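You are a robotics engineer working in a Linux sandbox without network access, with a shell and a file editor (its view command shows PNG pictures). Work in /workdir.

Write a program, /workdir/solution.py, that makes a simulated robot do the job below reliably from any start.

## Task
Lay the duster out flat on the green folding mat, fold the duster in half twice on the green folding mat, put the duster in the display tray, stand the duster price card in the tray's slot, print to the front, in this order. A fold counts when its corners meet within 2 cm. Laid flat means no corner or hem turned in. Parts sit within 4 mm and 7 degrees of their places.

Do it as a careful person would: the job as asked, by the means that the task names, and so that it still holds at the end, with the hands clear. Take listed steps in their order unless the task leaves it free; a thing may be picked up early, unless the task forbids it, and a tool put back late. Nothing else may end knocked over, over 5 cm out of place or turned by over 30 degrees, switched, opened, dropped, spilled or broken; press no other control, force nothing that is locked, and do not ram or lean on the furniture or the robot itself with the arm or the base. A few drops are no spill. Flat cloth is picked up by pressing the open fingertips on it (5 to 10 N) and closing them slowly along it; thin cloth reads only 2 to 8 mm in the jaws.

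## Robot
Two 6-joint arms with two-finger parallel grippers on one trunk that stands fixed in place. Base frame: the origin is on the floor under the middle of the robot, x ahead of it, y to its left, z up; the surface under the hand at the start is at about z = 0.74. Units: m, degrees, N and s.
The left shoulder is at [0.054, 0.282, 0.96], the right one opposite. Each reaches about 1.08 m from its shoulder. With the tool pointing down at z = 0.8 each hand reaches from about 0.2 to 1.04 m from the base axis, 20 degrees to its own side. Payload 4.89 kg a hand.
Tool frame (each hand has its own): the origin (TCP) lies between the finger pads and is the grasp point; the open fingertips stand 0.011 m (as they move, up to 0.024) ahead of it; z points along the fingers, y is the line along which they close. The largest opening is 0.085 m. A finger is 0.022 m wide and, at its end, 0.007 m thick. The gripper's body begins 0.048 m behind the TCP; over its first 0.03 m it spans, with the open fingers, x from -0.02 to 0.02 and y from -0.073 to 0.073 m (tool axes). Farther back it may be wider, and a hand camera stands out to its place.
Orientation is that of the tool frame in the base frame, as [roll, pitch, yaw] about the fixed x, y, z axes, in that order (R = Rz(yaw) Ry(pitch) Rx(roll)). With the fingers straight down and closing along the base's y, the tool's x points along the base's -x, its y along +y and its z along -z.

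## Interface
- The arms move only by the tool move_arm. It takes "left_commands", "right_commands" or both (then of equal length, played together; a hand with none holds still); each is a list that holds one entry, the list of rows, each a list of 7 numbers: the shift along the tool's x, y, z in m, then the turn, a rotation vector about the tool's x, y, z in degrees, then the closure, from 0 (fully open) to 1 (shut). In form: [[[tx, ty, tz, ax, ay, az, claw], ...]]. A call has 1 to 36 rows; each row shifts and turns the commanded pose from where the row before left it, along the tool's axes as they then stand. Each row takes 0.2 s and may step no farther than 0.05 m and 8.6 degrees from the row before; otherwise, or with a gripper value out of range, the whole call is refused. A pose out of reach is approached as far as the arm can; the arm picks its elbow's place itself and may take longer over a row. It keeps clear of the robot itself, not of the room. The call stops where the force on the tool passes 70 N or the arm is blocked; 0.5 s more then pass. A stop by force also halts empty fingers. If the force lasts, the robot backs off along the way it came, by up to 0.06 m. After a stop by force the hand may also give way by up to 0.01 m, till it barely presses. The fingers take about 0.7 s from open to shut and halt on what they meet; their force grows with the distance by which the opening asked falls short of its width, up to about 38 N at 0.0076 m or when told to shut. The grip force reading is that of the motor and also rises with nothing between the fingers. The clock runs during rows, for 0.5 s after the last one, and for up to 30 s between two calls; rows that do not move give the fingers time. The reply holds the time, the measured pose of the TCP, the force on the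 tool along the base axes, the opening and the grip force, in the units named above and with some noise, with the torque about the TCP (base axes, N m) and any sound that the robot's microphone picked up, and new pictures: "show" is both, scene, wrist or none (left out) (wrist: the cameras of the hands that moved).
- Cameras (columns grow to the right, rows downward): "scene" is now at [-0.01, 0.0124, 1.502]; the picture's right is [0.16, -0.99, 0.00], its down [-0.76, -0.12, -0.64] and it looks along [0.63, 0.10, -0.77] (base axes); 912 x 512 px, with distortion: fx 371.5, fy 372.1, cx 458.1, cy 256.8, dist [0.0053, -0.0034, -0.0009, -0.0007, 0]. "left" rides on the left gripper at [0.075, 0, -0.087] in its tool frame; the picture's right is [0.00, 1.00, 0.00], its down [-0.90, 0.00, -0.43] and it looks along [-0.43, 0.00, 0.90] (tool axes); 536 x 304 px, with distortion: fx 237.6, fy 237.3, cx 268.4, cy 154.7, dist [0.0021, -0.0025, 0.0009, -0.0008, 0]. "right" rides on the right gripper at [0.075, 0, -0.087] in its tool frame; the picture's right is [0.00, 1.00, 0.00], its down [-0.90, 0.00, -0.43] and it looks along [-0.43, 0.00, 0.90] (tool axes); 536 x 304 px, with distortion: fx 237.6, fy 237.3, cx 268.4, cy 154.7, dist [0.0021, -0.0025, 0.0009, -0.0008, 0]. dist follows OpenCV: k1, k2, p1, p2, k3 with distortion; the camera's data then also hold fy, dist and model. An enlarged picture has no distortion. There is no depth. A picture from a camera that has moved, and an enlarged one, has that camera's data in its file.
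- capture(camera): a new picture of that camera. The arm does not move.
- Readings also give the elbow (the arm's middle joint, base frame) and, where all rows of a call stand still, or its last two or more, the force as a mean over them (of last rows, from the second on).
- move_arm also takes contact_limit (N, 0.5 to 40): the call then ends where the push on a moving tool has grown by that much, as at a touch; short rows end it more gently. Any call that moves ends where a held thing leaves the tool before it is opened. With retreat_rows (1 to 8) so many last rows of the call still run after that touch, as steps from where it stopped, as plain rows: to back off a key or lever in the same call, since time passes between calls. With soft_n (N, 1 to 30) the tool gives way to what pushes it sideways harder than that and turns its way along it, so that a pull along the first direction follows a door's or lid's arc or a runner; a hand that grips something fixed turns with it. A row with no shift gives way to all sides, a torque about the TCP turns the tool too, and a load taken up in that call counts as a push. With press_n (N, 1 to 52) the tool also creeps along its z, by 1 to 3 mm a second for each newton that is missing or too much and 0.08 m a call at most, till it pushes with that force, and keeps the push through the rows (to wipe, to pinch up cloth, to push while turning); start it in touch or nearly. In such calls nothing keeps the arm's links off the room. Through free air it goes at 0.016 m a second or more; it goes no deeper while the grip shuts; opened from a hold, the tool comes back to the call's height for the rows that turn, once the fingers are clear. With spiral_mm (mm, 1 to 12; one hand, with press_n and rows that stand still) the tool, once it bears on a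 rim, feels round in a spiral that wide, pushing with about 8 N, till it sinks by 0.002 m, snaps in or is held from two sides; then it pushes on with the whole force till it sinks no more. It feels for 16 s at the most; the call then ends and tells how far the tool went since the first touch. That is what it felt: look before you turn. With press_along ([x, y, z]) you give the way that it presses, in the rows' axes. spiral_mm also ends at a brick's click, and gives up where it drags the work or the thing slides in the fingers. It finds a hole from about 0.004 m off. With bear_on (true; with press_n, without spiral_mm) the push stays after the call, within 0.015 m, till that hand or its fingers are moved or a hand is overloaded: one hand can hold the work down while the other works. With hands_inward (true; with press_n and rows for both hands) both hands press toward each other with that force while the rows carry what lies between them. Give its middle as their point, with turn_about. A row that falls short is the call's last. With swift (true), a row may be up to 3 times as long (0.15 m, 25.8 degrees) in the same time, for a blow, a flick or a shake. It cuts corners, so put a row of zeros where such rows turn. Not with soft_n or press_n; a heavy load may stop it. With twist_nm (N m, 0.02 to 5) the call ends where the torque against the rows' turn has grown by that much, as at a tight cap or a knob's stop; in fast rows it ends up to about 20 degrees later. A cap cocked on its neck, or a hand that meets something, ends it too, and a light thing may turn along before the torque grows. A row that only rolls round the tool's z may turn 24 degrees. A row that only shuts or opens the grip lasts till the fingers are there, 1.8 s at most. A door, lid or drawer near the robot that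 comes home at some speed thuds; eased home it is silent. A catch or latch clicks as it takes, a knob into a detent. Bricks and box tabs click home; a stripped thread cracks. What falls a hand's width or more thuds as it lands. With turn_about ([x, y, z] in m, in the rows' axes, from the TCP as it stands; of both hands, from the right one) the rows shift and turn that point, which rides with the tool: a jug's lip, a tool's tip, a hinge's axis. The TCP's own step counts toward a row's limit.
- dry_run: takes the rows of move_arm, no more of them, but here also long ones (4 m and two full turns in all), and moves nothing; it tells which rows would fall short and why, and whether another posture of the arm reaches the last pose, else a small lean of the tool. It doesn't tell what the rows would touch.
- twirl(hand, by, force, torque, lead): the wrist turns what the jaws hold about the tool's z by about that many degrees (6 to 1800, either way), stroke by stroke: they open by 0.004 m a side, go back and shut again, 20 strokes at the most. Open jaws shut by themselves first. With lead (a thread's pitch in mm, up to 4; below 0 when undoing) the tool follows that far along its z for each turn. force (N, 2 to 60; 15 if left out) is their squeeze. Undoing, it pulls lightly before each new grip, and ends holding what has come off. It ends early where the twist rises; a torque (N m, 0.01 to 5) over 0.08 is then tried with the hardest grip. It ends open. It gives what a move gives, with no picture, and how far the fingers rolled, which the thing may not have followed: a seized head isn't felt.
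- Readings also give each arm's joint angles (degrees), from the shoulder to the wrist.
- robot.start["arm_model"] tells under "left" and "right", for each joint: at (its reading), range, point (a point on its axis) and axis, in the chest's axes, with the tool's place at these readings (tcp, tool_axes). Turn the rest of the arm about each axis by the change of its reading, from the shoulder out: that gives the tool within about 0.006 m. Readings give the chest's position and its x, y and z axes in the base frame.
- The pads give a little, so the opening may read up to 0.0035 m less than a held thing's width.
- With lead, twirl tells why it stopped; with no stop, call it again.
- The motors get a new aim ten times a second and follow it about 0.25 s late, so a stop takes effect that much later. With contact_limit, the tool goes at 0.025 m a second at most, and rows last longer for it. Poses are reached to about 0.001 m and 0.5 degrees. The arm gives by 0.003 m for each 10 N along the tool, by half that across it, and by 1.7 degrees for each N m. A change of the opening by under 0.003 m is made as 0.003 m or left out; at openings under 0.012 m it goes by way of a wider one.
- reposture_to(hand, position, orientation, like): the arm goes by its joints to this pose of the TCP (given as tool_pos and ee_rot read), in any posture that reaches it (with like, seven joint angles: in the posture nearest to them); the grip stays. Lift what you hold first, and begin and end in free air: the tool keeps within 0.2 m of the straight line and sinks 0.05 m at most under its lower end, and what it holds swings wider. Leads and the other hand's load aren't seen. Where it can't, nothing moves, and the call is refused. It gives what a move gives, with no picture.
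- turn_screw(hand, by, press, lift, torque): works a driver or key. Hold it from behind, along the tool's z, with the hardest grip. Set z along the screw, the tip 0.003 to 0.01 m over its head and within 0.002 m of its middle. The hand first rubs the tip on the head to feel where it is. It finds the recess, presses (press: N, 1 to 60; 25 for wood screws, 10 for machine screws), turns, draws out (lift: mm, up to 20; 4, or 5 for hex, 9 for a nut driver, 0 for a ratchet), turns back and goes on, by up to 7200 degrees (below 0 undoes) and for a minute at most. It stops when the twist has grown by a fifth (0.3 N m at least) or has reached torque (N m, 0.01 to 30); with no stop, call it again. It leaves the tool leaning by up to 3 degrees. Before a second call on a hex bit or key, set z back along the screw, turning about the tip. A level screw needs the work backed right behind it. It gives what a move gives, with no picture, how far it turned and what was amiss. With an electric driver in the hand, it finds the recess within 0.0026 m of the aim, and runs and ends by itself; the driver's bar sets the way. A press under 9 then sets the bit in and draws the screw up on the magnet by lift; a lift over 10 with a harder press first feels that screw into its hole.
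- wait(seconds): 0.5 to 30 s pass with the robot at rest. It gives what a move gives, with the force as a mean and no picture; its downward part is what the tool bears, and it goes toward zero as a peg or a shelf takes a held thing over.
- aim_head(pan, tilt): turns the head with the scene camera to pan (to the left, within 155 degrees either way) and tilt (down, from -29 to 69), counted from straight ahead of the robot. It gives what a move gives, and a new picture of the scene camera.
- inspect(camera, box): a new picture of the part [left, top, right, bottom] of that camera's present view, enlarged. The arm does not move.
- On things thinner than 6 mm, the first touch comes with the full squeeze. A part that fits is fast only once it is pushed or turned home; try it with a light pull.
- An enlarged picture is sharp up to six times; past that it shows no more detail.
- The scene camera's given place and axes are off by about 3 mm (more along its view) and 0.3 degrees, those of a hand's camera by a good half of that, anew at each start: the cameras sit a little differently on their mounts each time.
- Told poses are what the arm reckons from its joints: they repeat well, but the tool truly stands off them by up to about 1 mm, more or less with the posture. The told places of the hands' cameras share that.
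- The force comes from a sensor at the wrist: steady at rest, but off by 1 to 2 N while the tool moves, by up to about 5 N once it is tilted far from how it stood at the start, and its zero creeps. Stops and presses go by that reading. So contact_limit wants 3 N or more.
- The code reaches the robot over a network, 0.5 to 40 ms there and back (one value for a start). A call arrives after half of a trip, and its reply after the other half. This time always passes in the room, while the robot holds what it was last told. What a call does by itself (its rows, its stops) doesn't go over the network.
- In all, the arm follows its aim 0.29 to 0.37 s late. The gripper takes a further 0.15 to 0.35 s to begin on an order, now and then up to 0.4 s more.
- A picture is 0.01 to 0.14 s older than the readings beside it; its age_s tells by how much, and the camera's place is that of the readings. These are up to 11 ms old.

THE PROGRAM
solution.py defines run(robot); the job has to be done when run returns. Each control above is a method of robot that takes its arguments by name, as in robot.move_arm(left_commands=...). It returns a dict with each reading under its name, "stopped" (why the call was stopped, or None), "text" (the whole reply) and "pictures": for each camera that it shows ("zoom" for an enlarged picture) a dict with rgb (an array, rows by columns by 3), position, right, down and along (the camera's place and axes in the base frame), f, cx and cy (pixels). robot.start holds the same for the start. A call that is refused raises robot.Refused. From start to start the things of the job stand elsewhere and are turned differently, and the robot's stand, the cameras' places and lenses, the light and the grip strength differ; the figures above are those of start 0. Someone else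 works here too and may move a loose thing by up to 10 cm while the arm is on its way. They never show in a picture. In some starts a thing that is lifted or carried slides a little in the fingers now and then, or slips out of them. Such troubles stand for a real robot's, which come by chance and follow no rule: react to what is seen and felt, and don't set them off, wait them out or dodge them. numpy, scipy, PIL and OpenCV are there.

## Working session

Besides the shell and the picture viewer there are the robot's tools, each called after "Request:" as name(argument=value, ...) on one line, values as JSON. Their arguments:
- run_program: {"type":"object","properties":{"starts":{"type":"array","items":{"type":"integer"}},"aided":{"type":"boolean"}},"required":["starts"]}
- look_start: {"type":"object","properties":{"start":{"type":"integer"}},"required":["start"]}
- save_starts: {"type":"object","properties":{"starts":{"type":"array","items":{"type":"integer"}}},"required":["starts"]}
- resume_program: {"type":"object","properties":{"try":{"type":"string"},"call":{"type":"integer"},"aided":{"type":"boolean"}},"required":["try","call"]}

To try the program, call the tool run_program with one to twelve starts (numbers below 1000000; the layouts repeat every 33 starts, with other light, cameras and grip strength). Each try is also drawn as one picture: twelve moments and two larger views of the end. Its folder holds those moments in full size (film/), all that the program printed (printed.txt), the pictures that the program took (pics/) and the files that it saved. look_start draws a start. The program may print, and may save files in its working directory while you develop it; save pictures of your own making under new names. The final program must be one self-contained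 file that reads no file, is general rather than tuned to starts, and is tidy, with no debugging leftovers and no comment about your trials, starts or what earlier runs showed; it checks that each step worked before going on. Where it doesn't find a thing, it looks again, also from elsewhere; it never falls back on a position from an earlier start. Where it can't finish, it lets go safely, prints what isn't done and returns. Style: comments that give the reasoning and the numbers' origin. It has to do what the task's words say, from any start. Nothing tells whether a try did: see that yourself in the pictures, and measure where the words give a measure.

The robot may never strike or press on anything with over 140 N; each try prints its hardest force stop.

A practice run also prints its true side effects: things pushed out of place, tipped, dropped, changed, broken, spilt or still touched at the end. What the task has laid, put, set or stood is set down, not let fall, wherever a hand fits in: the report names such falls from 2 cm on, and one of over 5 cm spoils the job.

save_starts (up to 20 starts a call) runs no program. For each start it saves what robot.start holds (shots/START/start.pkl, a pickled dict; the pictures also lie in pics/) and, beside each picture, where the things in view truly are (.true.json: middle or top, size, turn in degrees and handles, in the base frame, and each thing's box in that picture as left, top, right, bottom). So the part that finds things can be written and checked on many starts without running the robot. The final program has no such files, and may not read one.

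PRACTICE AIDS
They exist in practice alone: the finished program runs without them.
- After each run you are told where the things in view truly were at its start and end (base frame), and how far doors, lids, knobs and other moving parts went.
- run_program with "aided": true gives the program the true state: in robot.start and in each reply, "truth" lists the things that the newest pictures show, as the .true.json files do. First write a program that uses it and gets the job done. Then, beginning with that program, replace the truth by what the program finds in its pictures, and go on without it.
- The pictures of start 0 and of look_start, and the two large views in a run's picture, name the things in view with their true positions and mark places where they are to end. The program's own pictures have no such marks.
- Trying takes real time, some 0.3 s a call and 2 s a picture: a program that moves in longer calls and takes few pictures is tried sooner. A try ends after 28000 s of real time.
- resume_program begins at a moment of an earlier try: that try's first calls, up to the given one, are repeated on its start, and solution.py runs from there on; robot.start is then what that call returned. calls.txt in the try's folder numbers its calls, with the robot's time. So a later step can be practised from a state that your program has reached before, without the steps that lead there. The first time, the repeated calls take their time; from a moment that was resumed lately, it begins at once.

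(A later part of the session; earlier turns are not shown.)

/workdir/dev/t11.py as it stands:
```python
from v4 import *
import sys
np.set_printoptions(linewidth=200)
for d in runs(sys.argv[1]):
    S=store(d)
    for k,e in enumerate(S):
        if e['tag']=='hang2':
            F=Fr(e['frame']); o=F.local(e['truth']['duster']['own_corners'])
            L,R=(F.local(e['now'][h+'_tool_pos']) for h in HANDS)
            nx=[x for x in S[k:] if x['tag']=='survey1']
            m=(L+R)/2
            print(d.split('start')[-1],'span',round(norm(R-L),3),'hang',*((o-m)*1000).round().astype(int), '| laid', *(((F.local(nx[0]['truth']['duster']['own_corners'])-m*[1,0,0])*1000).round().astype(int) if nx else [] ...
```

```bash
cd /workdir; cat src/a5.py src/a7.py src/a8.py dev/log.py
```

```text
# ---------------------------------------------------------------- laying the duster out
#
# The cloth keeps its bends, even when it hangs. What does undo them is the table's front edge:
# a hem that is drawn up over it comes out straight.

EDGE = -0.21         # that edge, a little in front of the mat


class Layer(Hands):
    def draw_up(self, duster):
        """Hangs the duster by its best two corners in front of the table and draws it up over the edge."""
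        grasps = {}
        for h, corner in zip(HANDS, duster.handles()):
            swing = wrap(bearing(-Y - SIDE[h] * X) - bearing(corner.inward))
            grasps[h] = Grasp(corner.at + 0.016 * corner.inward, bearing(corner.inward), ZERO, swing)
        self.pinch(duster, grasps, 0.065, 5, play=30)
        self.lift(0.07)
        self.span = min(self.span - 0.005, 0.275)
        self.grips = {h: g.heading + g.swing + 180 * round(wrap(self.pose(h).heading - g.heading) / 180)
                      for h, g in grasps.items()}
        self.carry([(0, -0.05, 0.33, 0), (0, EDGE - 0.07, 0.35, 0)], step=0.04, rest=2)
        self.tauten(2.5, 0.32)
        self.carry([(0, EDGE - 0.07, 0.06, 0), (0, -0.15, 0.03, 0)], step=0.04)
        self.carry([(0, 0.105, 0.025, 0), (0, 0.135, 0.002, 0)], lean=30 * Y)
        self.let_go(HANDS, 0.05)

    def draw_off(self, duster, hem):
        """Hangs the duster over the mat by the red line next to a hem, and trails it till that hem overhangs the edge."""
        back = toward(duster.square.turn + 90 * (hem + 1))
        edges = {'left': duster.crossing((hem - 1) % 4, 0.89), 'right': duster.crossing(hem + 1, 0.11)}
        self.pinch(duster, {h: Grasp(edge + 0.014 * inward - 0.017 * back + CLOTH * UP, bearing(inward), ZERO, -90 * hem)
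                            for h, (edge, inward) in edges.items()}, 0.055, 7)
        self.lift(0.05)
        turn = self.line()[1]
        # While it is turned to the front it keeps to the tray's side, where the right hand reaches it well.
        swing = [(0.08 * np.sin(np.radians(turn * k)), 0.14 - 0.16 * k, 0.3 - 0.08 * k * k, turn * k)
                 for k in np.linspace(1, 0, 2 + int(abs(turn) / 30))]
        self.carry(swing, step=0.04, rest=2)
        self.tauten(2, self.span + 0.02)
        keep(self, self.robot.inspect(camera='scene', box=self.sbox(0.2, 0.36))['pictures']['zoom'], 'hang0')  #D
        # The lower hem touches at a height of 0.27 m. It is dragged from then on: pushed down, it would turn under.
        self.carry([(0, y, z, 0) for y, z in ((0.12, 0.284), (0, 0.247), (-0.09, 0.16), (-0.17, 0.07), (EDGE - 0.02, 0.01))])
        self.let_go(HANDS, 0.05)

    def pull_back(self, duster):
        """Slides the duster to the middle of the mat, with a finger on each end of its back hem."""
        right, left = duster.ends[2:]
        line = unit(right - left)
        middle = (left + right) / 2 - across(line) * DUSTER / 2
        spots = {h: end + 0.025 * (-across(line) - SIDE[h] * line) + 0.003 * UP for h, end in zip(HANDS, (left, right))}
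        ways = {h: placed(spot - middle, Thing(ZERO, -bearing(line))) - spot for h, spot in spots.items()}
        poses = {}
        for h in HANDS:      # each hand leans as much as the farther end of its way needs
            far = max(ZERO, ways[h], key=lambda way: norm(spots[h] + way - self.base(h)))
            poses[h] = shifted(self.stance(h, Grasp(spots[h] + far, self.pose(h).heading), 0, 45), -far)
        self.move({h: [self.reach(h, spots[h] + 0.07 * UP, *p[1:])] for h, p in poses.items()}, opening=0)
        self.stroke(poses, ways, 4)

    def put_back(self):
        """After a setback: whichever hand still holds the duster trails it down onto the mat."""
        holding = [h for h in HANDS if self.holds(h)]
        empty = [h for h in HANDS if h not in holding]
        if empty:
            self.grip(empty, [0.05] * 2)
            self.move({h: [self.aside(h, (0.25 - self.tips(h)[2]).clip(0) * UP), self.parking(h)] for h in empty})
        if len(holding) == 2:
            self.lift(max(self.line()[0][2], 0.3))
            self.span = min(self.span, 0.28)
            self.carry([(0, -0.1, 0.3, 0), (0, 0.1, 0.015, 0)])
        for h in holding[:len(holding) % 2]:
            spots = (point(*self.tips(h)[:2], 0.33), point(0.05, -0.12, 0.36), point(0.05 + 0.07 * SIDE[h], 0.13, 0.015))
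            self.move({h: [self.reach(h, spot, self.pose(h).heading, most=70) for spot in spots]}, step=0.035)
        if holding:
            self.let_go(holding, 0.05)

    def parking(self, hand):
        """A pose in which the hand is out of the other one's way."""
        out = unit(level(-self.base(hand)))
        return Pose(level(self.base(hand)) + 0.5 * out + 0.3 * UP, bearing(out))


# ---------------------------------------------------------------- the price card

GRIP_DEPTH = 0.022   # how far the fingertips come down the card's faces


class Clerk(Folder):
    def watch(self, place, turn):
        """The left hand's pose for a view of a card's face at place, from in front and clear of the right hand."""
        return self.gaze('left', place, 0.3, turn + 90, 38 * toward(turn + 90))

    def hover(self, find, thing, offset):
        """Takes the right hand to offset from the thing, following it if it has been moved; gives where it is now."""
        for _ in range(4):
            self.move({'right': [self.reach('right', placed(offset, thing), thing.turn + 180)]}, step=0.03, rest=2, show='wrist')
            before, thing = thing, find([self.shown('right')], thing.at)
            if thing is None:
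                break
            if norm(thing.at - before.at) < 0.012 and abs(thing.turn - before.turn) < 8:
                return thing
        raise Setback('card stand or tray is not where it was seen')

    def take_card(self):
        if self.stand is None:
            raise Setback('the card stand is not in view')
        self.move({'left': [self.watch(placed(point(0, SLOT_BACK, 0.07), self.tray), self.tray.turn)]})
        self.grip(['right'], [0.04])
        self.stand = self.hover(find_stand, self.stand, (CARD_TOP + 0.05) * UP)
        print(' stand', self.stand, err(self, 'card stand', self.stand))  #D
        pose = self.reach('right', self.stand.at + (CARD_TOP - GRIP_DEPTH) * UP, self.stand.turn + 180, most=0)
        if not self.move({'right': [shifted(pose, 0.035 * UP), pose]}, step=0.015, opening=0.03):
            raise Setback('the hand did not get down to the card')
        self.grip(['right'], [0.015, 0.005, 0, 0, 0])
        self.rise(['right'], 0.075, step=0.015)
        self.keep_card()

    def keep_card(self):
        if not self.holds('right'):
            raise Setback('the card is not in the fingers')

    def settle(self, pose):
        """Poses are reached to a millimetre, but read to a tenth of it: so the rest is made good in small steps."""
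        for _ in range(5):
            self.move({'right': [pose]}, step=0.02, rest=1)
            if norm(level(self.at('right') - pose.at)) < 0.0003 and abs(wrap(self.pose('right').heading - pose.heading)) < 0.25:
                break
        self.keep_card()

    def aim_card(self):
        """The pose in which the card's lower edge just enters the slot.

        Card and slot are measured in the same picture each time, so the cameras' own errors drop out."""
        along, back = toward(self.tray.turn), toward(self.tray.turn + 90)
        slot = placed(point(0, SLOT_BACK, SLOT_TOP), self.tray)
        held = CARD_HEIGHT - GRIP_DEPTH
        pose = on_tips(slot + (held + 0.025) * UP + 0.012 * back, self.tray.turn + 180)
        self.move({'left': [self.watch(slot + 0.022 * UP, self.tray.turn)], 'right': [pose]}, step=0.02, rest=2)
        self.keep_card()
        # From the front: where the card's lower edge is along the slot, how high it is, and how it is tilted.
        view = self.zoom('left', slot + box((-0.085, 0.085), (-0.02, 0.03), (-0.01, 0.11)) @ np.array([along, back, UP]))
        ends = find_slot(view, self.tray)
        face = Patch([view], self.tips('right') - 0.015 * UP, (0.08, 0.07), 0.0005, along, UP)
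        mask = card_mask(face)
        if ends is None or mask is None or abs(norm(ends[1] - ends[0]) - SLOT_LENGTH) > 0.005:
            raise Setback('card and slot are not both in view')
        (x, z, _), sides, tilt = bounding_box((face.outline(mask) - self.tips('right')) @ np.array([along, UP, back]).T)
        if abs(sides - (CARD_LENGTH, CARD_HEIGHT)).max() > 0.008:
            raise Setback('the card is not held square')
        # The price labels are white; the card's back is plain yellow.
        if (face.b[mask] > 0.6 * np.median(face.g[mask])).mean() < 0.08:
            raise Setback('the card\'s print faces away')
        x, z, _ = placed(point(x, z), Thing(ZERO, -tilt))
        pose = on_tips(self.tips('right'), pose.heading, -tilt * along)
        spot = self.tips('right') + along * ((ends.mean(0) - self.tips('right')) @ along - x)
        spot[2] = SLOT_TOP + CARD_HEIGHT / 2 - z
        print(' face', round(x, 4), round(z, 4), round(tilt, 1), sides, (ends.mean(0) - slot) * 1000)  #D
        pose = Pose(spot - tip_length(0) * axes(pose)[:, 2], pose.heading, pose.lean)
        # From above, edge-on: how far the card is behind the slot, and how the slot runs.
        self.move({'right': [shifted(pose, 0.005 * UP)]}, step=0.02, rest=2)
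        self.keep_card()
        view = self.zoom('right', slot + box((-0.065, 0.065), (-0.03, 0.04), (0,)) @ np.array([along, back, UP]))
        ends = find_slot(view, self.tray)
        top = Patch([view], point(*self.at('right')[:2], SLOT_TOP + 0.005), (0.065, 0.007), 0.0003, along, back)
        yellow = (np.minimum(top.r, top.g) - top.b).clip(0) * (top.hue() > 0.85)
        edge = top.places[(yellow > 0.5 * yellow.max()) & ((top.places - slot) @ along > 0.025)]
        if ends is None or len(edge) < 50:
            raise Setback('card and slot are not both in view')
        way = unit(ends[1] - ends[0])
        heading = bearing(-way)
        # The card's middle, from its near end and the hand's heading.
        middle = edge.mean(0) + toward(self.pose('right').heading) * ((edge.mean(0) - slot) @ along)
        print(' top', round((middle - self.at('right')) @ back * 1000, 1), round((ends.mean(0) - slot) @ back * 1000, 1), round(wrap(heading - 180), 2))  #D
        behind = (middle - ends[0]) @ across(way)
        now = self.at('right')
        return Pose(pose.at + across(way) * ((now - pose.at) @ across(way) - behind), heading, pose.lean)

    def slot_card(self):
        """Lowers the card into the slot, feeling for it if it lands on the rim, and lets go once it is seated."""
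        self.tray = self.hover(find_tray, self.tray, point(0, SLOT_BACK + 0.012, 0.14))
        print(' tray', self.tray, err(self, 'tray', self.tray))  #D
        for _ in range(3):
            pose = self.aim_card()
            pose = shifted(pose, P.get('off', ZERO))  #D
            self.settle(shifted(pose, 0.005 * UP))
            home = shifted(pose, -(SLOT_DEPTH + 0.006) * UP)
            self.move({'right': [home]}, step=0.003, contact_limit=4)
            print(' tap', (self.at('right') - pose.at) * 1000, self.now['stopped'])  #D
            if pose.at[2] - self.at('right')[2] < 0.01 and self.holds('right'):
                self.send({'right': [[0, 0, 0, 0, 0, 0, 1]] * 3}, press_n=4, spiral_mm=2.5)
                print(' spiral', (self.at('right') - pose.at) * 1000, self.now['stopped'], self.now['text'][:200])  #D
            self.keep_card()
            if pose.at[2] - self.at('right')[2] > 0.01:
                self.grip(['right'], [0.02] * 3)
                self.rise(['right'], 0.08)
                return
            self.rise(['right'], 0.03)
        raise Setback('the card would not go into the slot')


# ---------------------------------------------------------------- the job

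class Job(Clerk):
    def duster_steps(self):
        """Looks before every move and takes the next step from what it sees, so a step that failed is done over."""
        earned = 0      # how many folds there may be: one more than were last seen, in order, on the mat
        hems = []       # the hems to take next
        for _ in range(P.get('moves', 24)):
            try:
                duster = self.survey()
                folds = duster.folds()
                if folds is not None and folds <= earned and np.abs(duster.ends[:, :2]).max() < 0.2:
                    earned, hems = folds + 1, []
                    print('STEP', folds)  #D
                    (self.fold_once, self.fold_again, self.carry_to_tray)[folds](duster)
                    if folds == 2:
                        duster = self.in_tray()
                        return
                    continue
                if earned > 1 and P.get('stop'): return  #D
                earned = 0
                if (duster.rim[:, 1] < EDGE + 0.01).sum() > 50:
                    print('PULL')  #D
                    self.pull_back(duster)
                elif duster.area < 0.62 * DUSTER ** 2 or not hems:
                    print('UP')  #D
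                    hems = [FRONT] + [RIGHT] * 4
                    self.draw_up(duster)
                else:
                    print('OFF', hems[0])  #D
                    self.draw_off(duster, hems.pop(0))
            except Setback as setback:
                print('Setback:', setback)
                self.put_back()
        raise Setback('the duster is not folded in the tray')


import builtins, time, pickle, traceback
np.set_printoptions(precision=3, suppress=True, linewidth=200)
trace = []; STORE = []; TRUTH = {}; T0 = time.time(); P = {}
def print(*a):
    with open('log.txt', 'a') as f: builtins.print(*a, file=f)
def truth(rep):
    t = rep.get('truth') or []
    if isinstance(t, dict): t = t['things']
    return {x['name']: x for x in t}
class Spy:
    def __init__(s, r): s.r = r; s.start = r.start; s.Refused = r.Refused; s.calls = 0; TRUTH.update(truth(r.start))
    def __getattr__(s, n):
        def call(**k):
            rep = getattr(s.r, n)(**k); s.calls += 1; TRUTH.update(truth(rep)); return rep
        return call
def keep(s, pic, tag=''):
    STORE.append(dict(pic=pic, frame=(s.origin, s.frame), truth=dict(TRUTH), t=s.now['t'], tag=tag, now={k: v for k, v in s.now.items() if k not in ('pictures', 'truth', 'text')}))
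def mm(v): return (np.asarray(v) * 1000).round().astype(int)
def seen(s, d, views, tag='survey'):
    if tag == 'survey':
        for k in (1, 2): STORE[-k]['tag'] = 'survey%d' % (2 - k)
        STORE[-3]['tag'] = 'beside'
    else: STORE[-1]['tag'] = tag
    t = TRUTH.get('duster'); out = []
    if d is not None:
        out += ['folds', d.folds(), 'area', round(d.area / DUSTER ** 2, 2), 'at', mm(d.ends.mean(0)[:2]), d.square.turn, 'sides', mm(np.linalg.norm(np.roll(d.ends, -1, 0) - d.ends, axis=1)), 'bows', mm(d.bows)]
        if d.area > 0.085: out += ['miss', mm(np.linalg.norm(placed(CORNERS, d.square) - d.ends, axis=1))]
    if t:
        o = s.local(t['own_corners']); out += ['| open', t['lies_open'], 'top', mm(t['top_z'] - 0.742)]
        D = np.linalg.norm(o[:, None] - o, axis=-1); side = np.array([D[k, (k + 1) % 4] for k in range(4)])
        out += ['true', mm(side)]
        if side.max() < 0.07: out += ['GAP', mm(D.max()), *mm(o[np.argsort(o[:, 2])] - o.mean(0) * [1, 1, 0])]
    print(tag.upper(), len(STORE), 'call', s.robot.calls, 't', s.now['t'], *out)
def err(s, name, thing):
    t = TRUTH.get(name)
    if t: return ((thing.at - s.local(t.get('centre', t.get('top'))))[:2] * 1000).round(1), round(wrap(thing.turn - t['yaw'] + bearing(s.frame[:, 0])), 1)
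def finish(s):
    pickle.dump(STORE, open('data.pkl', 'wb')); print('END t', s.now['t'], 'real', round(time.time() - T0))
def variant(robot):
    """dev: the layout's number"""
    import json
    me = robot.start['left_tool_pos'] + robot.start['right_tool_pos']
    return int(abs(hash(tuple(me)))) 
def resumed(cls, robot, run):
    """dev: state of an earlier try"""
    now = robot.start; n = int(run.split('start')[-1]); spy = Spy(robot)
    spy.start = pickle.load(open('/workdir/shots/%d/start.pkl' % (n if n < 33 else n % 33), 'rb'))
    s = cls(spy); s.now = now; s.origin, s.frame = pickle.load(open('/workdir/runs/%s/data.pkl' % run, 'rb'))[-1]['frame']
    s.closure = {h: 1 if s.width(h) < 0.009 else float(np.clip(1 - s.width(h) / JAW, 0, 1)) for h in HANDS}
    s.near, s.far = sorted(HANDS, key=lambda h: norm(s.base(h)))
    return s
def start_no(robot):
    import json
    K = json.load(open('/workdir/dev/keys.json')); me = np.array(robot.start['left_tool_pos'] + robot.start['right_tool_pos'])
    return int(min(K, key=lambda k: norm(np.array(K[k]) - me)))
def sbox(s, w=0.13, d=0.2):
    v = View(s.robot.start['pictures']['scene'], s); c = s.line()[0]; at = v.pixels(c + box((-w, w), (-0.1, 0.1), (-d, 0.03)))
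    return [int(x) for x in (*np.clip(at.min(0), 0, [890, 490]), *np.clip(at.max(0), 22, [912, 512]))]
Hands.sbox = sbox
```

```bash
cd /workdir; python3 dev/sm.py 051; python3 dev/t11.py 051
```

```text
0: variant(0.032,0.012,0)(45,0.04,0.024) 0:N/0.38 UP 1:N/0.92 OFF0 2:N/0.81 PULL 3:0/0.99 STEP0 4:1/0.5[2,6] STEP1 5:1/0.5[5,7] 6:2/0.26<13> STEP2 TRAY:2/0.25<12> END t 258.4 real 1025

2: variant(0.045,0.012,0)(45,0.04,0.024) 0:N/0.37 UP 1:N/0.76 OFF0 2:N/0.77 PULL 3:N/0.97 OFF1 4:N/0.82 PULL 5:0/1.0 STEP0 6:1/0.51[4,5] STEP1 7:1/0.5[2,9] 8:2/0.26<15> STEP2 TRAY:2/0.25<16> END t 287.0 real 1235

3: variant(0.032,0.006,5)(45,0.04,0.024) 0:N/0.37 UP 1:N/0.82 OFF0 2:N/0.8 PULL 3:0/1.0 STEP0 4:1/0.5[5,5] STEP1 5:1/0.5[2,9] 6:2/0.26<13> STEP2 TRAY:2/0.25<34> END t 241.3 real 952

5: variant(0.032,0.012,0)(38,0.04,0.021) 0:N/0.39 UP 1:N/0.76 OFF0 2:N/0.8 PULL 3:0/1.0 STEP0 4:1/0.5[13,16] STEP1 5:1/0.5[15,16] 6:2/0.26<18> STEP2 TRAY:2/0.26<18> END t 249.2 real 1115

26: variant(0.022,0.008,0)(45,0.04,0.024) 0:N/0.35 UP 1:N/0.82 OFF0 2:N/0.79 PULL 3:0/0.98 STEP0 4:1/0.5[2,3] STEP1 5:1/0.49[6,8] 6:2/0.25<9> STEP2 !the duster slipped from the fingers! 7:N/0.22<42> END t 221.2 real 931

27: variant(0.032,0.006,5)(38,0.04,0.021) 0:N/0.38 UP 1:N/0.74 OFF0 2:N/0.79 PULL 3:N/0.95 OFF1 4:N/0.8 PULL 5:0/1.0 STEP0 6:1/0.51[5,5] STEP1 7:1/0.5[5,7] 8:2/0.25<7> STEP2 TRAY:2/0.26<10> END t 293.0 real 1165

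32: variant(0.032,0.012,0)(28,0.04,0.024) 0:N/0.38 UP 1:N/0.77 OFF0 2:N/0.81 PULL 3:0/1.01 STEP0 4:1/0.51[2,6] STEP1 5:1/0.51[5,8] 6:2/0.26<19> STEP2 TRAY:2/0.25<10> END t 228.3 real 1014

33: variant(0.045,0.012,0)(28,0.04,0.024) 0:N/0.39 UP 1:N/0.87 OFF0 2:N/0.8 PULL 3:0/1.0 STEP0 4:1/0.5[4,13] STEP1 5:1/0.5[6,9] 6:2/0.26<20> STEP2 TRAY:2/0.25<17> END t 234.0 real 1050

66: variant(0.032,0.006,5)(28,0.04,0.024) 0:N/0.38 UP 1:N/0.87 OFF0 2:N/0.79 PULL 3:0/0.98 STEP0 4:1/0.49[2,2] STEP1 5:1/0.49[7,7] 6:2/0.25<10> STEP2 TRAY:2/0.26<10> END t 249.7 real 1072

99: variant(0.022,0.008,0)(28,0.04,0.024) 0:N/0.38 UP 1:N/0.91 OFF0 2:N/0.8 PULL 3:0/0.99 STEP0 4:1/0.5[3,6] STEP1 5:1/0.5[5,10] !the duster slipped from the fingers! 6:N/0.21<67> END t 213.4 real 779

165: variant(0.045,0.012,0)(38,0.04,0.021) 0:N/0.38 UP 1:N/0.86 OFF0 2:N/0.8 PULL 3:0/1.0 STEP0 4:1/0.5[4,8] STEP1 5:1/0.5[5,12] 6:2/0.25<13> STEP2 TRAY:2/0.25<11> END t 255.3 real 1155

231: variant(0.022,0.008,0)(38,0.04,0.021) 0:N/0.39 UP 1:N/0.91 OFF0 2:N/0.81 PULL 3:0/1.0 STEP0 4:1/0.5[3,4] STEP1 5:1/0.5[5,7] !the duster slipped from the fingers! 6:2/0.22<29> STEP2 !the hands could not follow their way! !the hands could not follow their way! END t 251.6 real 1009

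0 span 0.148 hang [ -78   -4 -166] [ -72   12 -165] [ -65   15 -160] [ -63   -6 -163] | laid [-75  15   3] [-72  17   6] [-67  14  12] [-70   7   1]
2 span 0.154 hang [ -56   -8 -165] [ -61  -11 -171] [ -69    5 -171] [ -52   10 -164] | laid [-64  10   1] [-71  18   2] [-76  19   3] [-64  16   7]
3 span 0.15 hang [ -82    1 -163] [ -75   12 -168] [ -76   18 -162] [ -72   -2 -164] | laid [-78  13   3] [-73  20   5] [-75  14   8] [-77   8   1]
5 span 0.149 hang [ -72  -10 -161] [ -65   11 -165] [ -47   19 -158] [ -48  -13 -156] | laid [-75   9   4] [-73  14   5] [-64   9  18] [-61   8   1]
26 span 0.15 hang [ -80    6 -170] [ -75   18 -169] [ -73   20 -162] [ -74    4 -163] | laid [-80  15   3] [-80  16   7] [-78  11   8] [-78   9   1]
27 span 0.156 hang [ -62   -7 -167] [ -69  -10 -169] [ -74    3 -169] [ -65    6 -163] | laid [-74  14   1] [-77  15   2] [-79  15   4] [-74  14   6]
32 span 0.147 hang [ -75   10 -165] [ -71   24 -166] [ -59   13 -161] [ -60    1 -165] | laid [-79  11   3] [-84  12   7] [-65  12   6] [-71  10   1]
33 span 0.149 hang [ -86    0 -162] [ -72   15 -164] [ -62   42 -156] [ -65    1 -164] | laid [-84  11   3] [-79  15   6] [-72  10  18] [-78   8   1]
66 span 0.151 hang [ -79   -1 -167] [ -76   10 -166] [ -74   11 -163] [ -71   -4 -164] | laid [-81  12   3] [-79  14   6] [-77  13   9] [-80   8   1]
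165 span 0.145 hang [ -85   -1 -163] [ -80   11 -163] [ -78   12 -161] [ -74   -2 -163] | laid [-87  10   3] [-83  12   8] [-78  10  12] [-84   6   1]
```

```bash
cd /workdir; for s in 3 26 99 231; do echo == $s; sed -n '/STEP 1/,$p' runs/051_start$s/log.txt | cut -c1-260; done; grep -h -A12 'STEP 2' runs/051_start{0,2,32,33,66,5,165,27}/log.txt | grep -E 'squeeze|held'
```

```text
== 3
STEP 1
  bare -0.001 0
  offset [-1 -1] 0.0
SURVEY 27 call 81 t 163.2 folds 1 area 0.5 at [108 -19] 0.0 sides [155 315 157 313] bows [3 1 2 3] | open 0.53 top 11 true [315   9 308   2]
  bare 0.009 0
  offset [-3 -1] 0.002
 stance ('left', 180, array([30., -0.]))
  offset [-1 -1] 0.0
 squeeze [0.0043]
 squeeze [0.0035]
 squeeze [0.0043, 0.0035]
 taut 0.4 0.137:1.3
SURVEY 37 call 106 t 211.5 folds 2 area 0.26 at [ 94 -61] 0.0 sides [155 153 155 155] bows [7 2 3 7] | open 0.27 top 20 true [ 8  7 10  5] GAP 13 [-1 -6  1] [-2 -1  3] [2 6 5] [1 1 8]
STEP 2
 stance ('left', 178, array([15., 45.])) ('right', 178, array([-13.,  45.]))
  offset [-2 -1] 0.002
  offset [-6  1] 0.01
 squeeze [0.0066, 0.0047] [ 0.849 -2.828  5.1  ] [-0.354 -4.313  1.5  ]
 held [0.0059, 0.0043] [0.495 0.919 1.3  ]
TRAY 44 call 124 t 241.3 folds 2 area 0.25 at [343 -67] -1.0 sides [155 155 151 156] bows [5 3 3 2] | open 0.27 top 27 true [ 5 32 34  6] GAP 34 [-9 -4  3] [-9  3  4] [-7  5  8] [25 -4  8]
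END t 241.3 real 952
== 26
STEP 1
  bare -0.003 0
  offset [3 2] 0.001
SURVEY 27 call 73 t 153.5 folds 1 area 0.49 at [106 -25] 0.0 sides [155 313 154 311] bows [3 1 3 2] | open 0.51 top 18 true [315   6 302   8]
  bare 0.017 0
  offset [3 2] 0.0
 stance ('left', 180, array([30.,  0.]))
  offset [4 2] 0.0
 squeeze [0.0059]
 squeeze [0.0055, 0.0033]
 taut -0.4 0.136:0.0
SURVEY 37 call 97 t 197.1 folds 2 area 0.25 at [ 89 -65] 2.0 sides [157 153 156 157] bows [5 2 3 2] | open 0.28 top 18 true [4 6 7 6] GAP 9 [ 1 -4  1] [-1  2  3] [-1  4  7] [ 1 -2  8]
STEP 2
 stance ('left', 181, array([13., 45.])) ('right', -179, array([-15.,  45.]))
  offset [3 2] 0.001
  offset [-2  2] 0.01
 squeeze [0.002, 0.0059] [-1.131 -3.536  3.9  ] [1.626 0.071 3.8  ]
  MOVE stopped in row 9 (left hand): the held thing left the tool; the commanded pose is now the 
Setback: the duster slipped from the fingers
  MOVE stopped in row 8 (right hand): the force on the tool passed its limit at 70 N (the reading
SURVEY 44 call 113 t 221.2 folds None area 0.22 at [134 -98] 2.0 sides [160 137 152 122] bows [ 3 11 13  4] | open 0.22 top 47 true [29 26 42 14] GAP 42 [ 11 -21   1] [-21   7   1] [ 1 21  2] [ 9 -7  2]
END t 221.2 real 931
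== 99
STEP 1
  bare -0.002 0
  offset [0 0] 0.001
SURVEY 27 call 77 t 166.3 folds 1 area 0.5 at [106 -20] 0.0 sides [156 315 155 313] bows [4 1 3 2] | open 0.52 top 17 true [315  10 302   5]
  bare 0.014 0
  offset [ 3 -1] 0.001
 stance ('left', 180, array([30., -0.]))
  offset [0 0] 0.001
 squeeze [0.0048]
 squeeze [0.0044, 0.0]
Setback: the duster slipped from the fingers
SURVEY 34 call 97 t 213.4 folds None area 0.21 at [19 70] -9.0 sides [117 170 131 135] bows [15 23  5 18] | open 0.21 top 55 true [64 10 62 29] GAP 67 [-15 -31   1] [ 5 30  1] [-5 33  3] [ 14 -32   6]
END t 213.4 real 779
== 231
STEP 1
  bare -0.001 0
  offset [2 2] 0.002
SURVEY 27 call 76 t 158.7 folds 1 area 0.5 at [105 -23] 0.0 sides [157 315 155 313] bows [4 2 2 4] | open 0.53 top 16 true [315   7 305   5]
  bare 0.015 0
  offset [2 3] 0.001
 stance ('left', 180, array([30., -0.]))
  offset [2 2] 0.001
 squeeze [0.0076]
 squeeze [0.0076, 0.0]
Setback: the duster slipped from the fingers
SURVEY 34 call 96 t 227.2 folds 2 area 0.22 at [22 62] -7.0 sides [124 155 158 144] bows [23 12  4  6] | open 0.22 top 45 true [29 19 18 19] GAP 29 [-10  -7   1] [ 7 17  1] [-4  1  2] [  8 -11   7]
STEP 2
 stance ('left', 167, array([22., 34.])) ('right', 167, array([-5., 40.]))
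  offset [1 1] 0.004
  offset [-4  6] 0.027
 squeeze [0.0036, 0.002] [-11.95    0.636   8.8  ] [10.889 -4.95   4.5  ]
 held [0.0025, 0.002] [-13.364  -9.263  -8.3  ]
  MISS 0.008 ['left', 'right']
  MISS 0.008 ['left', 'right']
  MISS 0.013 ['left', 'right']
Setback: the hands could not follow their way
  REACH right row 8 (row 8: the arm would meet the other arm; short by 0.004 m and 0.0 degrees)
  MOVE stopped in row 8 (left hand): the force on the tool passed its limit at 70 N (the readings
FAIL n.py", line 1192, in duster_steps
    self.put_back()
    ~~~~~~~~~~~~~^^
  File "solution.py", line 883, in put_back
    self.lift(max(self.line()[0][2], 0.3))
    ~~~~~~~~~^^^^^^^^^^^^^^^^^^^^^^^^^^^^^
  File "solution.py", line 755, in lift
    self.carry([(x, y, height, turn)], **options)
    ~~~~~~~~~~^^^^^^^^^^^^^^^^^^^^^^^^^^^^^^^^^^^
  File "solution.py", line 772, in carry
    raise Setback('the hands could not follow their way')
<run_path>.Setback: the hands could not follow their way

END t 251.6 real 1009
 squeeze [0.0059, 0.0036] [ 1.909 -1.485  3.5  ] [-0.849  1.414  3.3  ]
 held [0.0056, 0.0031] [1.98  0.566 0.2  ]
 squeeze [0.0068, 0.0033] [-0.99  -4.243  5.6  ] [-0.99  -4.101  6.2  ]
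 held [0.0048, 0.0029] [ 5.091  1.273 -0.4  ]
 squeeze [0.0075, 0.004] [-0.212 -2.475  3.2  ] [-0.283 -3.111  3.8  ]
 held [0.0068, 0.004] [-0.    -0.283 -0.6  ]
 squeeze [0.006, 0.0041] [ 1.131 -5.94   7.6  ] [-2.121 -2.546  3.3  ]
 held [0.0043, 0.0041] [0.495 0.636 0.9  ]
 squeeze [0.0048, 0.0053] [ 0.707 -4.808  6.7  ] [-0.707 -3.818  7.1  ]
 held [0.0044, 0.0048] [-0.   -0.99 -0.4 ]
 squeeze [0.0044, 0.0044] [ 0.044 -3.041  8.5  ] [-0.384 -3.462  1.5  ]
 held [0.0036, 0.004] [ 0.564 -0.146  0.6  ]
 squeeze [0.0043, 0.004] [ 5.445 -4.031  4.6  ] [-1.485 -3.182  5.   ]
 held [0.004, 0.004] [ 1.273  0.707 -0.2  ]
 squeeze [0.006, 0.0036] [-1.697 -4.525  5.5  ] [-0.636 -2.192  4.4  ]
 held [0.0045, 0.0033] [ 2.899  0.778 -0.1  ]
```

```bash
cd /workdir; cat dev/v9.py dev/v4.py dev/sm.py; python3 dev/v9.py 051 3,66,33,26 'ridge,taken,lift2,scooped,overtray,tray' 9 200
```

```text
from v4 import *
# v9 RUN starts idx/tags cols H : raw kept pictures of several starts
n=sys.argv[1]; sel=[int(x) for x in sys.argv[2].split(',')]; H=int(sys.argv[5]); ims=[];nm=[]
for s in sel:
    S=store(f'/workdir/runs/{int(n):03d}_start{s}')
    for k in sys.argv[3].split(','):
        try: ks=[int(k)]
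        except ValueError: ks=[i for i,e in enumerate(S) if e['tag']==k]
        for k in ks:
            if not -len(S)<=k<len(S): continue
            im=np.ascontiguousarray(np.clip(S[k]['pic']['rgb'][...,::-1]*1.2,0,255).astype(np.uint8)); f=min(H/im.shape[0],1.4*H/im.shape[1]); ims.append(cv2.resize(im,None,fx=f,fy=f,interpolation=cv2.INTER_AREA)); nm.append(f"{s}/{k} {S[k]['tag']}")
mont(ims,int(sys.argv[4]),'/workdir/view/v.png',nm)
from v2 import *
def store(d): return pickle.load(open(d+'/data.pkl','rb')) if os.path.exists(d+'/data.pkl') else []
def surveys(d):
    S=store(d); out=[]
    for k,e in enumerate(S):
        if e['tag']=='survey0':
            F=Fr(e['frame']); out.append(([View(e['pic'],F),View(S[k+1]['pic'],F)],S[k+1]['truth'].get('duster'),F,e['t']))
    return out
def plain(v,t,F,half=0.21,pitch=0.0016,c=ZERO):
    P=Patch(v,point(c[0],c[1],0.002),half,pitch,X,-Y); im=np.ascontiguousarray(np.clip(P.rgb[...,::-1]*1.3,0,255).astype(np.uint8))
    px=lambda q:tuple(int(round(x)) for x in (q-P.corner)@np.linalg.pinv(P.steps))
    if t:
        for k,p in enumerate(F.local(t['own_corners'])): cv2.circle(im,px(v[0].moved(p,0.002*UP,UP)),4,(255,0,0) if p[2]<0.006 else (0,0,255),1)
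    return im
if __name__=='__main__':
    n=sys.argv[1]; ks=[int(x) for x in sys.argv[2].split(',')] if sys.argv[2]!='all' else None; cols=int(sys.argv[3]); sel=[int(x) for x in sys.argv[4].split(',')] if len(sys.argv)>4 and sys.argv[4]!='all' else None
    pitch=float(sys.argv[5]) if len(sys.argv)>5 else 0.0016
    ims=[];nm=[]
    for d in runs(n):
        s=int(d.split('start')[-1])
        if sel and s not in sel: continue
        Q=surveys(d)
        for k in (ks or range(len(Q))):
            if -len(Q)<=k<len(Q): v,t,F,tt=Q[k]; ims.append(plain(v,t,F,pitch=pitch)); nm.append(f'{s}/{k} '+(str(t['lies_open']) if t else ''))
            else: ims.append(np.zeros((10,10,3),np.uint8)); nm.append('')
    mont(ims,cols,'/workdir/view/v.png',nm)
import sys,re,glob
# compact story of each try
for d in sorted(glob.glob('/workdir/runs/%03d_start*'%int(sys.argv[1])),key=lambda d:int(d.split('start')[-1])):
    s=d.split('start')[-1]
    if len(sys.argv)>2 and s not in sys.argv[2].split(','): continue
    out=[];k=-1
    for l in open(d+'/log.txt'):
        l=l.rstrip()
        if l.startswith(('SURVEY','TRAY')):
            k+=l.startswith('S'); m=re.search(r'folds (\S+) area (\S+)',l); t=re.search(r'true (\[.*?\])',l); tr=''
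            if t:
                v=[int(x) for x in t.group(1)[1:-1].split()]
                if min(v)<70: tr=str(sorted(v)[:2] if max(v)>200 else v).replace(' ','')
            g=re.search(r'GAP (\d+)',l)
            if g: tr='<'+g.group(1)+'>'
            out.append((f'{k}:' if l[0]=='S' else 'TRAY:')+(f"{m.group(1)[0]}/{m.group(2)}" if m else 'none')+tr)
        elif l.startswith(('UP','OFF','PULL','STEP','FETCH','variant')): out.append(l.replace(' ',''))
        elif 'Setback:' in l and 'raise' not in l: out.append('!'+l.split('Setback:')[1][:42].strip()+'!')
        elif re.match(r'\w*Error',l): out.append('!!'+l[:80])
        elif l.startswith((' tap',' spiral')): out.append(l[1:].split(']')[0].replace('  ',' ')+']')
        elif l.startswith('END'): out.append(l)
    print(s+':',' '.join(out)); print()
```

View /workdir/view/v.png

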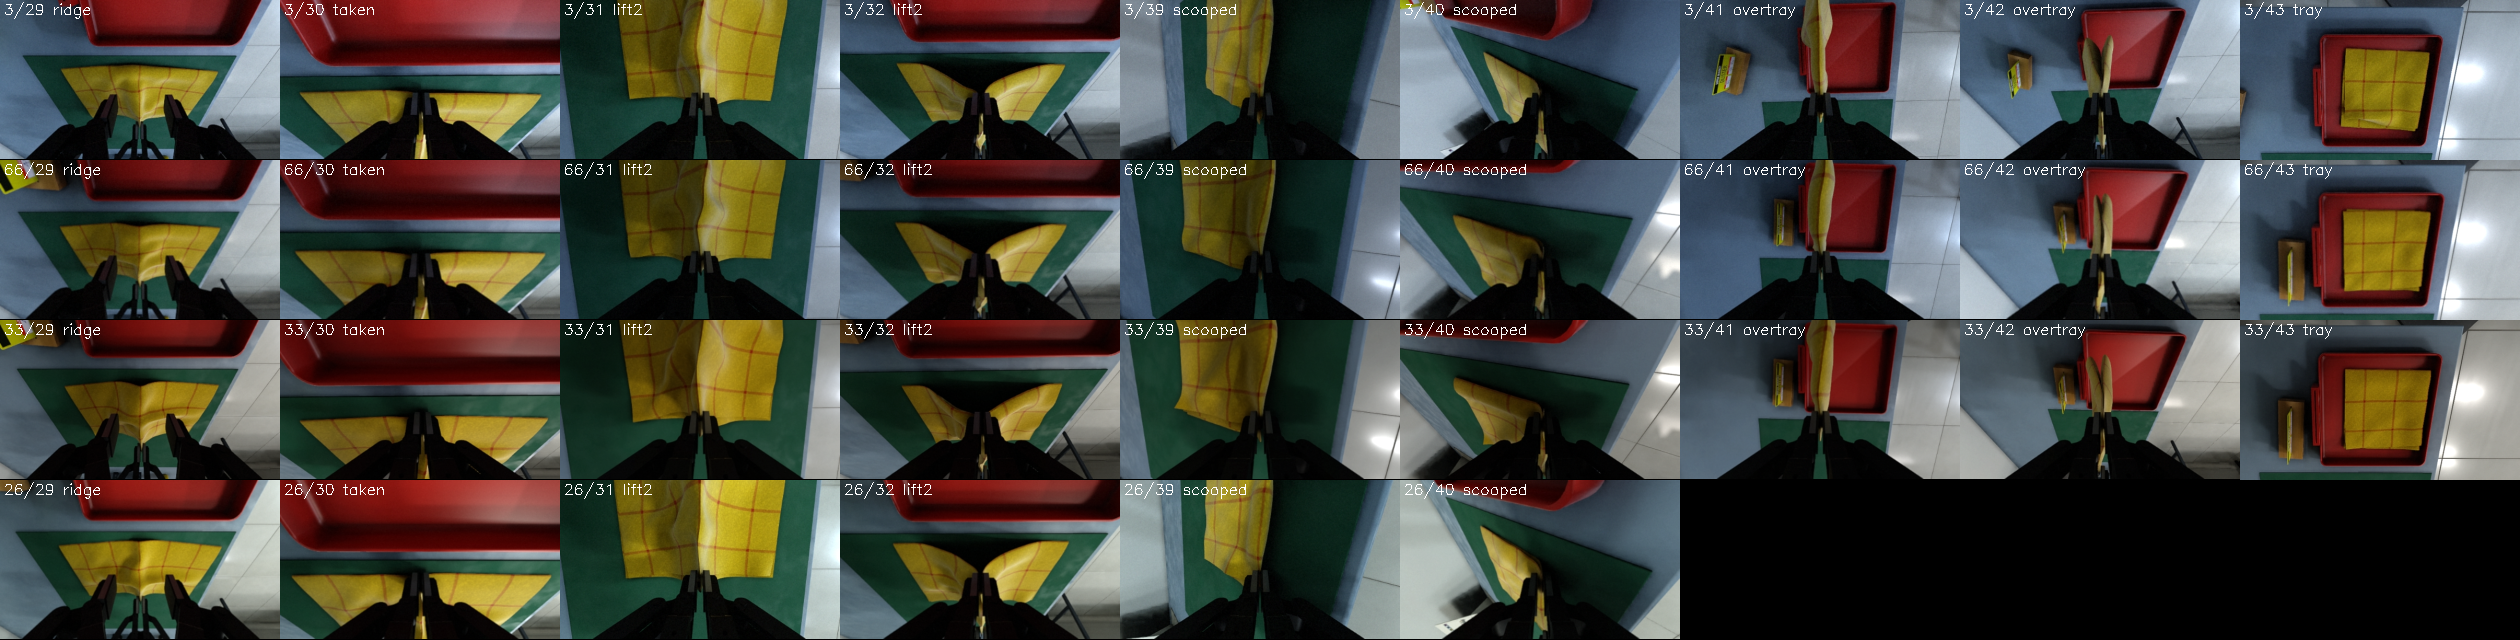

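```bash
cd /workdir; grep -l -E 'card is not in the fingers|not held square|not both in view' runs/*/log.txt runs/*/printed.txt 2>/dev/null; for d in $(grep -l -E ' face ' runs/*/log.txt); do echo $d $(grep -E ' face |Setback:|MOVE' $d | cut -c1-90 | tr '\n' '|'); done | cut -c1-260 | tail -45; cat dev/k1.py dev/k2.py; nproc
```

```text
runs/043_start19/log.txt
runs/043_start21/log.txt
runs/043_start22/log.txt
runs/043_start26/log.txt
runs/043_start27/log.txt
runs/043_start30/log.txt
runs/043_start4/log.txt
runs/043_start0/log.txt face -0.0038 -0.0138 0.0 [0.097 0.071] [-4.351 -0.61 0. ]| MOVE stopped in row 4 (right hand): the force on the tool changed by as much as was aske|
runs/044_start26/log.txt face -0.0015 -0.0173 -0.0 [0.098 0.072] [-2.855 -4.971 0. ]| MOVE stopped in row 10 (right hand): the force on the tool changed by as much as was ask|
runs/044_start27/log.txt face -0.002 -0.0135 0.0 [0.098 0.072] [-2.262 1.294 0. ]| MOVE stopped in row 4 (right hand): the force on the tool changed by as much as was aske|
runs/044_start5/log.txt MOVE stopped in row 1 (right hand): the held thing left the tool; the commanded pose is | face -0.0037 -0.0125 0.0 [0.097 0.072] [-5.229 2.317 0. ]| MOVE stopped in row 4 (right hand): the force on the tool changed by as much as was ask
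def run(robot):
    s = Clerk(Spy(robot)); k = variant(robot) % 4
    P['off'] = [ZERO, ZERO, point(0, 0.0015), point(0.001, -0.0015)][k]; print('variant', k)
    try:
        s.find_work(); d = s.survey(); print('survey', s.stand and err(s, 'card stand', s.stand), s.tray and err(s, 'tray', s.tray))
        s.take_card(); s.slot_card()
        s.zoom('left', placed(point(0, SLOT_BACK, SLOT_TOP), s.tray) + box((-0.085, 0.085), (-0.02, 0.03), (-0.01, 0.11))); print(TRUTH['duster price card'])
    except Exception as e:
        print('FAIL', traceback.format_exc()[-400:])
    finish(s)
def run(robot):
    s = Job(Spy(robot)); k = variant(robot) % 4; P['stop'] = 1; P['moves'] = 14
    try:
        s.find_work(); s.duster_steps()
        s.look_out(); s.take_card(); s.slot_card()
        s.zoom('left', placed(point(0, SLOT_BACK, SLOT_TOP), s.tray) + box((-0.085, 0.085), (-0.02, 0.03), (-0.01, 0.11))); print(TRUTH['duster price card'])
    except Exception as e:
        print('FAIL', traceback.format_exc()[-500:])
    finish(s)
2
```

```bash
cd /workdir; ls runs | sed 's/_start.*//' | uniq -c | tail -16 | tr '\n' ' '; echo; for d in runs/04[2-5]_start{13,6,24,5}; do [ -f $d/log.txt ] && { echo == $d; tail -n 12 $d/log.txt | cut -c1-230; }; done
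```

```text
      1 036       1 037       1 038       1 039       1 040       1 041       1 042      12 043      12 044      12 045      12 046      12 047      12 048      12 049      12 050      12 051 
== runs/043_start13
survey (array([-2.4,  1.8]), np.float64(0.3)) (array([-1.3,  1.5]), np.float64(-0.0))
 stand Thing(at=array([0.354, 0.196, 0.   ]), turn=np.float64(-22.911300418218957)) (array([-0.9,  1.2]), np.float64(0.1))
  MOVE stopped in row 4 (right hand): the held thing left the tool; the commanded pose is now the
FAIL  ~~~~~~~~~~~^^
  File "solution.py", line 1079, in slot_card
    self.tray = self.hover(find_tray, self.tray, point(0, SLOT_BACK + 0.012, 0.14))
                ~~~~~~~~~~^^^^^^^^^^^^^^^^^^^^^^^^^^^^^^^^^^^^^^^^^^^^^^^^^^^^^^^^^
  File "solution.py", line 1001, in hover
    raise Setback('card stand or tray is not where it was seen')
<run_path>.Setback: card stand or tray is not where it was seen

END t 18.9 real 39
== runs/044_start5
 top -1.2 -0.5 -0.51
  MOVE stopped in row 4 (right hand): the force on the tool changed by as much as was asked; the 
 tap [ 0.084 -0.079  0.4  ] stopped in row 4 (right hand): the force on the tool changed by as much as was asked; the commanded pose now lies on the row's line, as far along as the tool got
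 spiral [  4.671  -1.176 -17.4  ] None t: 390.5
left_tool_pos: [0.4498, 0.119, 0.965]
left_ee_rot: [-179.8, 38.2, 135.1]
left_contact_force: [2.5, -0.7, 1.3]
left_mean force: [2.42, -0.66, 1.32]
left_torque: [0.14, 0.4, -0.14]
left_grip_wi
{'name': 'duster price card', 'centre': [0.54, 0.026, 0.808], 'size': [0.098, 0.001, 0.072], 'yaw': -134.0, 'tilt': 0, 'foot_top_z': [0.772, 0.844]}
END t 393.9 real 1326
```

```bash
cd /workdir; ls -d runs/*_start{13,6,24} | tr '\n' ' '; echo; grep -il -E 'left the tool' runs/0[0-4]*/calls.txt 2>/dev/null | tr '\n' ' '; echo; head -c 1200 runs/043_start13/calls.txt; ls runs/043_start13 runs/043_start13/*/; cat runs/044_start5/log.txt | tail -n 22 | head -9 | cut -c1-220
```

```text
runs/026_start6 runs/027_start13 runs/028_start24 runs/029_start13 runs/029_start6 runs/032_start13 runs/043_start13 

1 2.4 s move_arm
2 3.6 s move_arm
3 3.6 s inspect
4 4.0 s inspect
5 4.0 s inspect
6 7.3 s move_arm
7 8.7 s move_arm
8 11.5 s move_arm
9 13.6 s move_arm
10 16.1 s move_arm
11 17.7 s move_arm
12 18.9 s move_arm
runs/043_start13:
calls.txt
data.pkl
film
film.png
log.txt
pics
printed.txt
solution.py

runs/043_start13/film/:
00_0s.png
01_0s.png
02_7s.png
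03_7s.png
04_7s.png
05_14s.png
06_14s.png
07_19s.png
08_19s.png
09_19s.png
10_19s.png
11_19s.png

runs/043_start13/pics/:
000_left.json
000_left.png
000_right.json
000_right.png
000_scene.json
000_scene.png
001_left.json
001_left.png
001_right.json
001_right.png
003_zoom.json
003_zoom.png
004_zoom.json
004_zoom.png
005_zoom.json
005_zoom.png
009_right.json
009_right.png
014_right.json
014_right.png
  bare 0.016 0
 stance ('left', 180, array([30., -0.])) ('right', 180, array([-10.,   0.]))
  offset [ 1 -1] 0.001
  offset [5 0] 0.001
 squeeze [0.004, 0.0024]
 taut 0.5 0.126:6.4 0.125:1.0
SURVEY 51 call 148 t 342.4 folds None area 0.25 at [ 96 -28] 2.0 sides [157 138 157 156] bows [10 11 13  7] | open 0.26 top 38 true [ 8 24 10 17] [11 -3  1] [-13  -3   5] [10  2  7] [-7  5  7]
 stand Thing(at=array([0.321, 0.201, 0.   ]), turn=np.float64(-29.040518080765324)) (array([ 0.9, -0.6]), np.float64(0.4))
 tray Thing(at=array([ 0.345, -0.057,  0.   ]), turn=np.float64(-0.5289481801026641)) (array([2.7, 0.1]), np.float64(-0.1))
```

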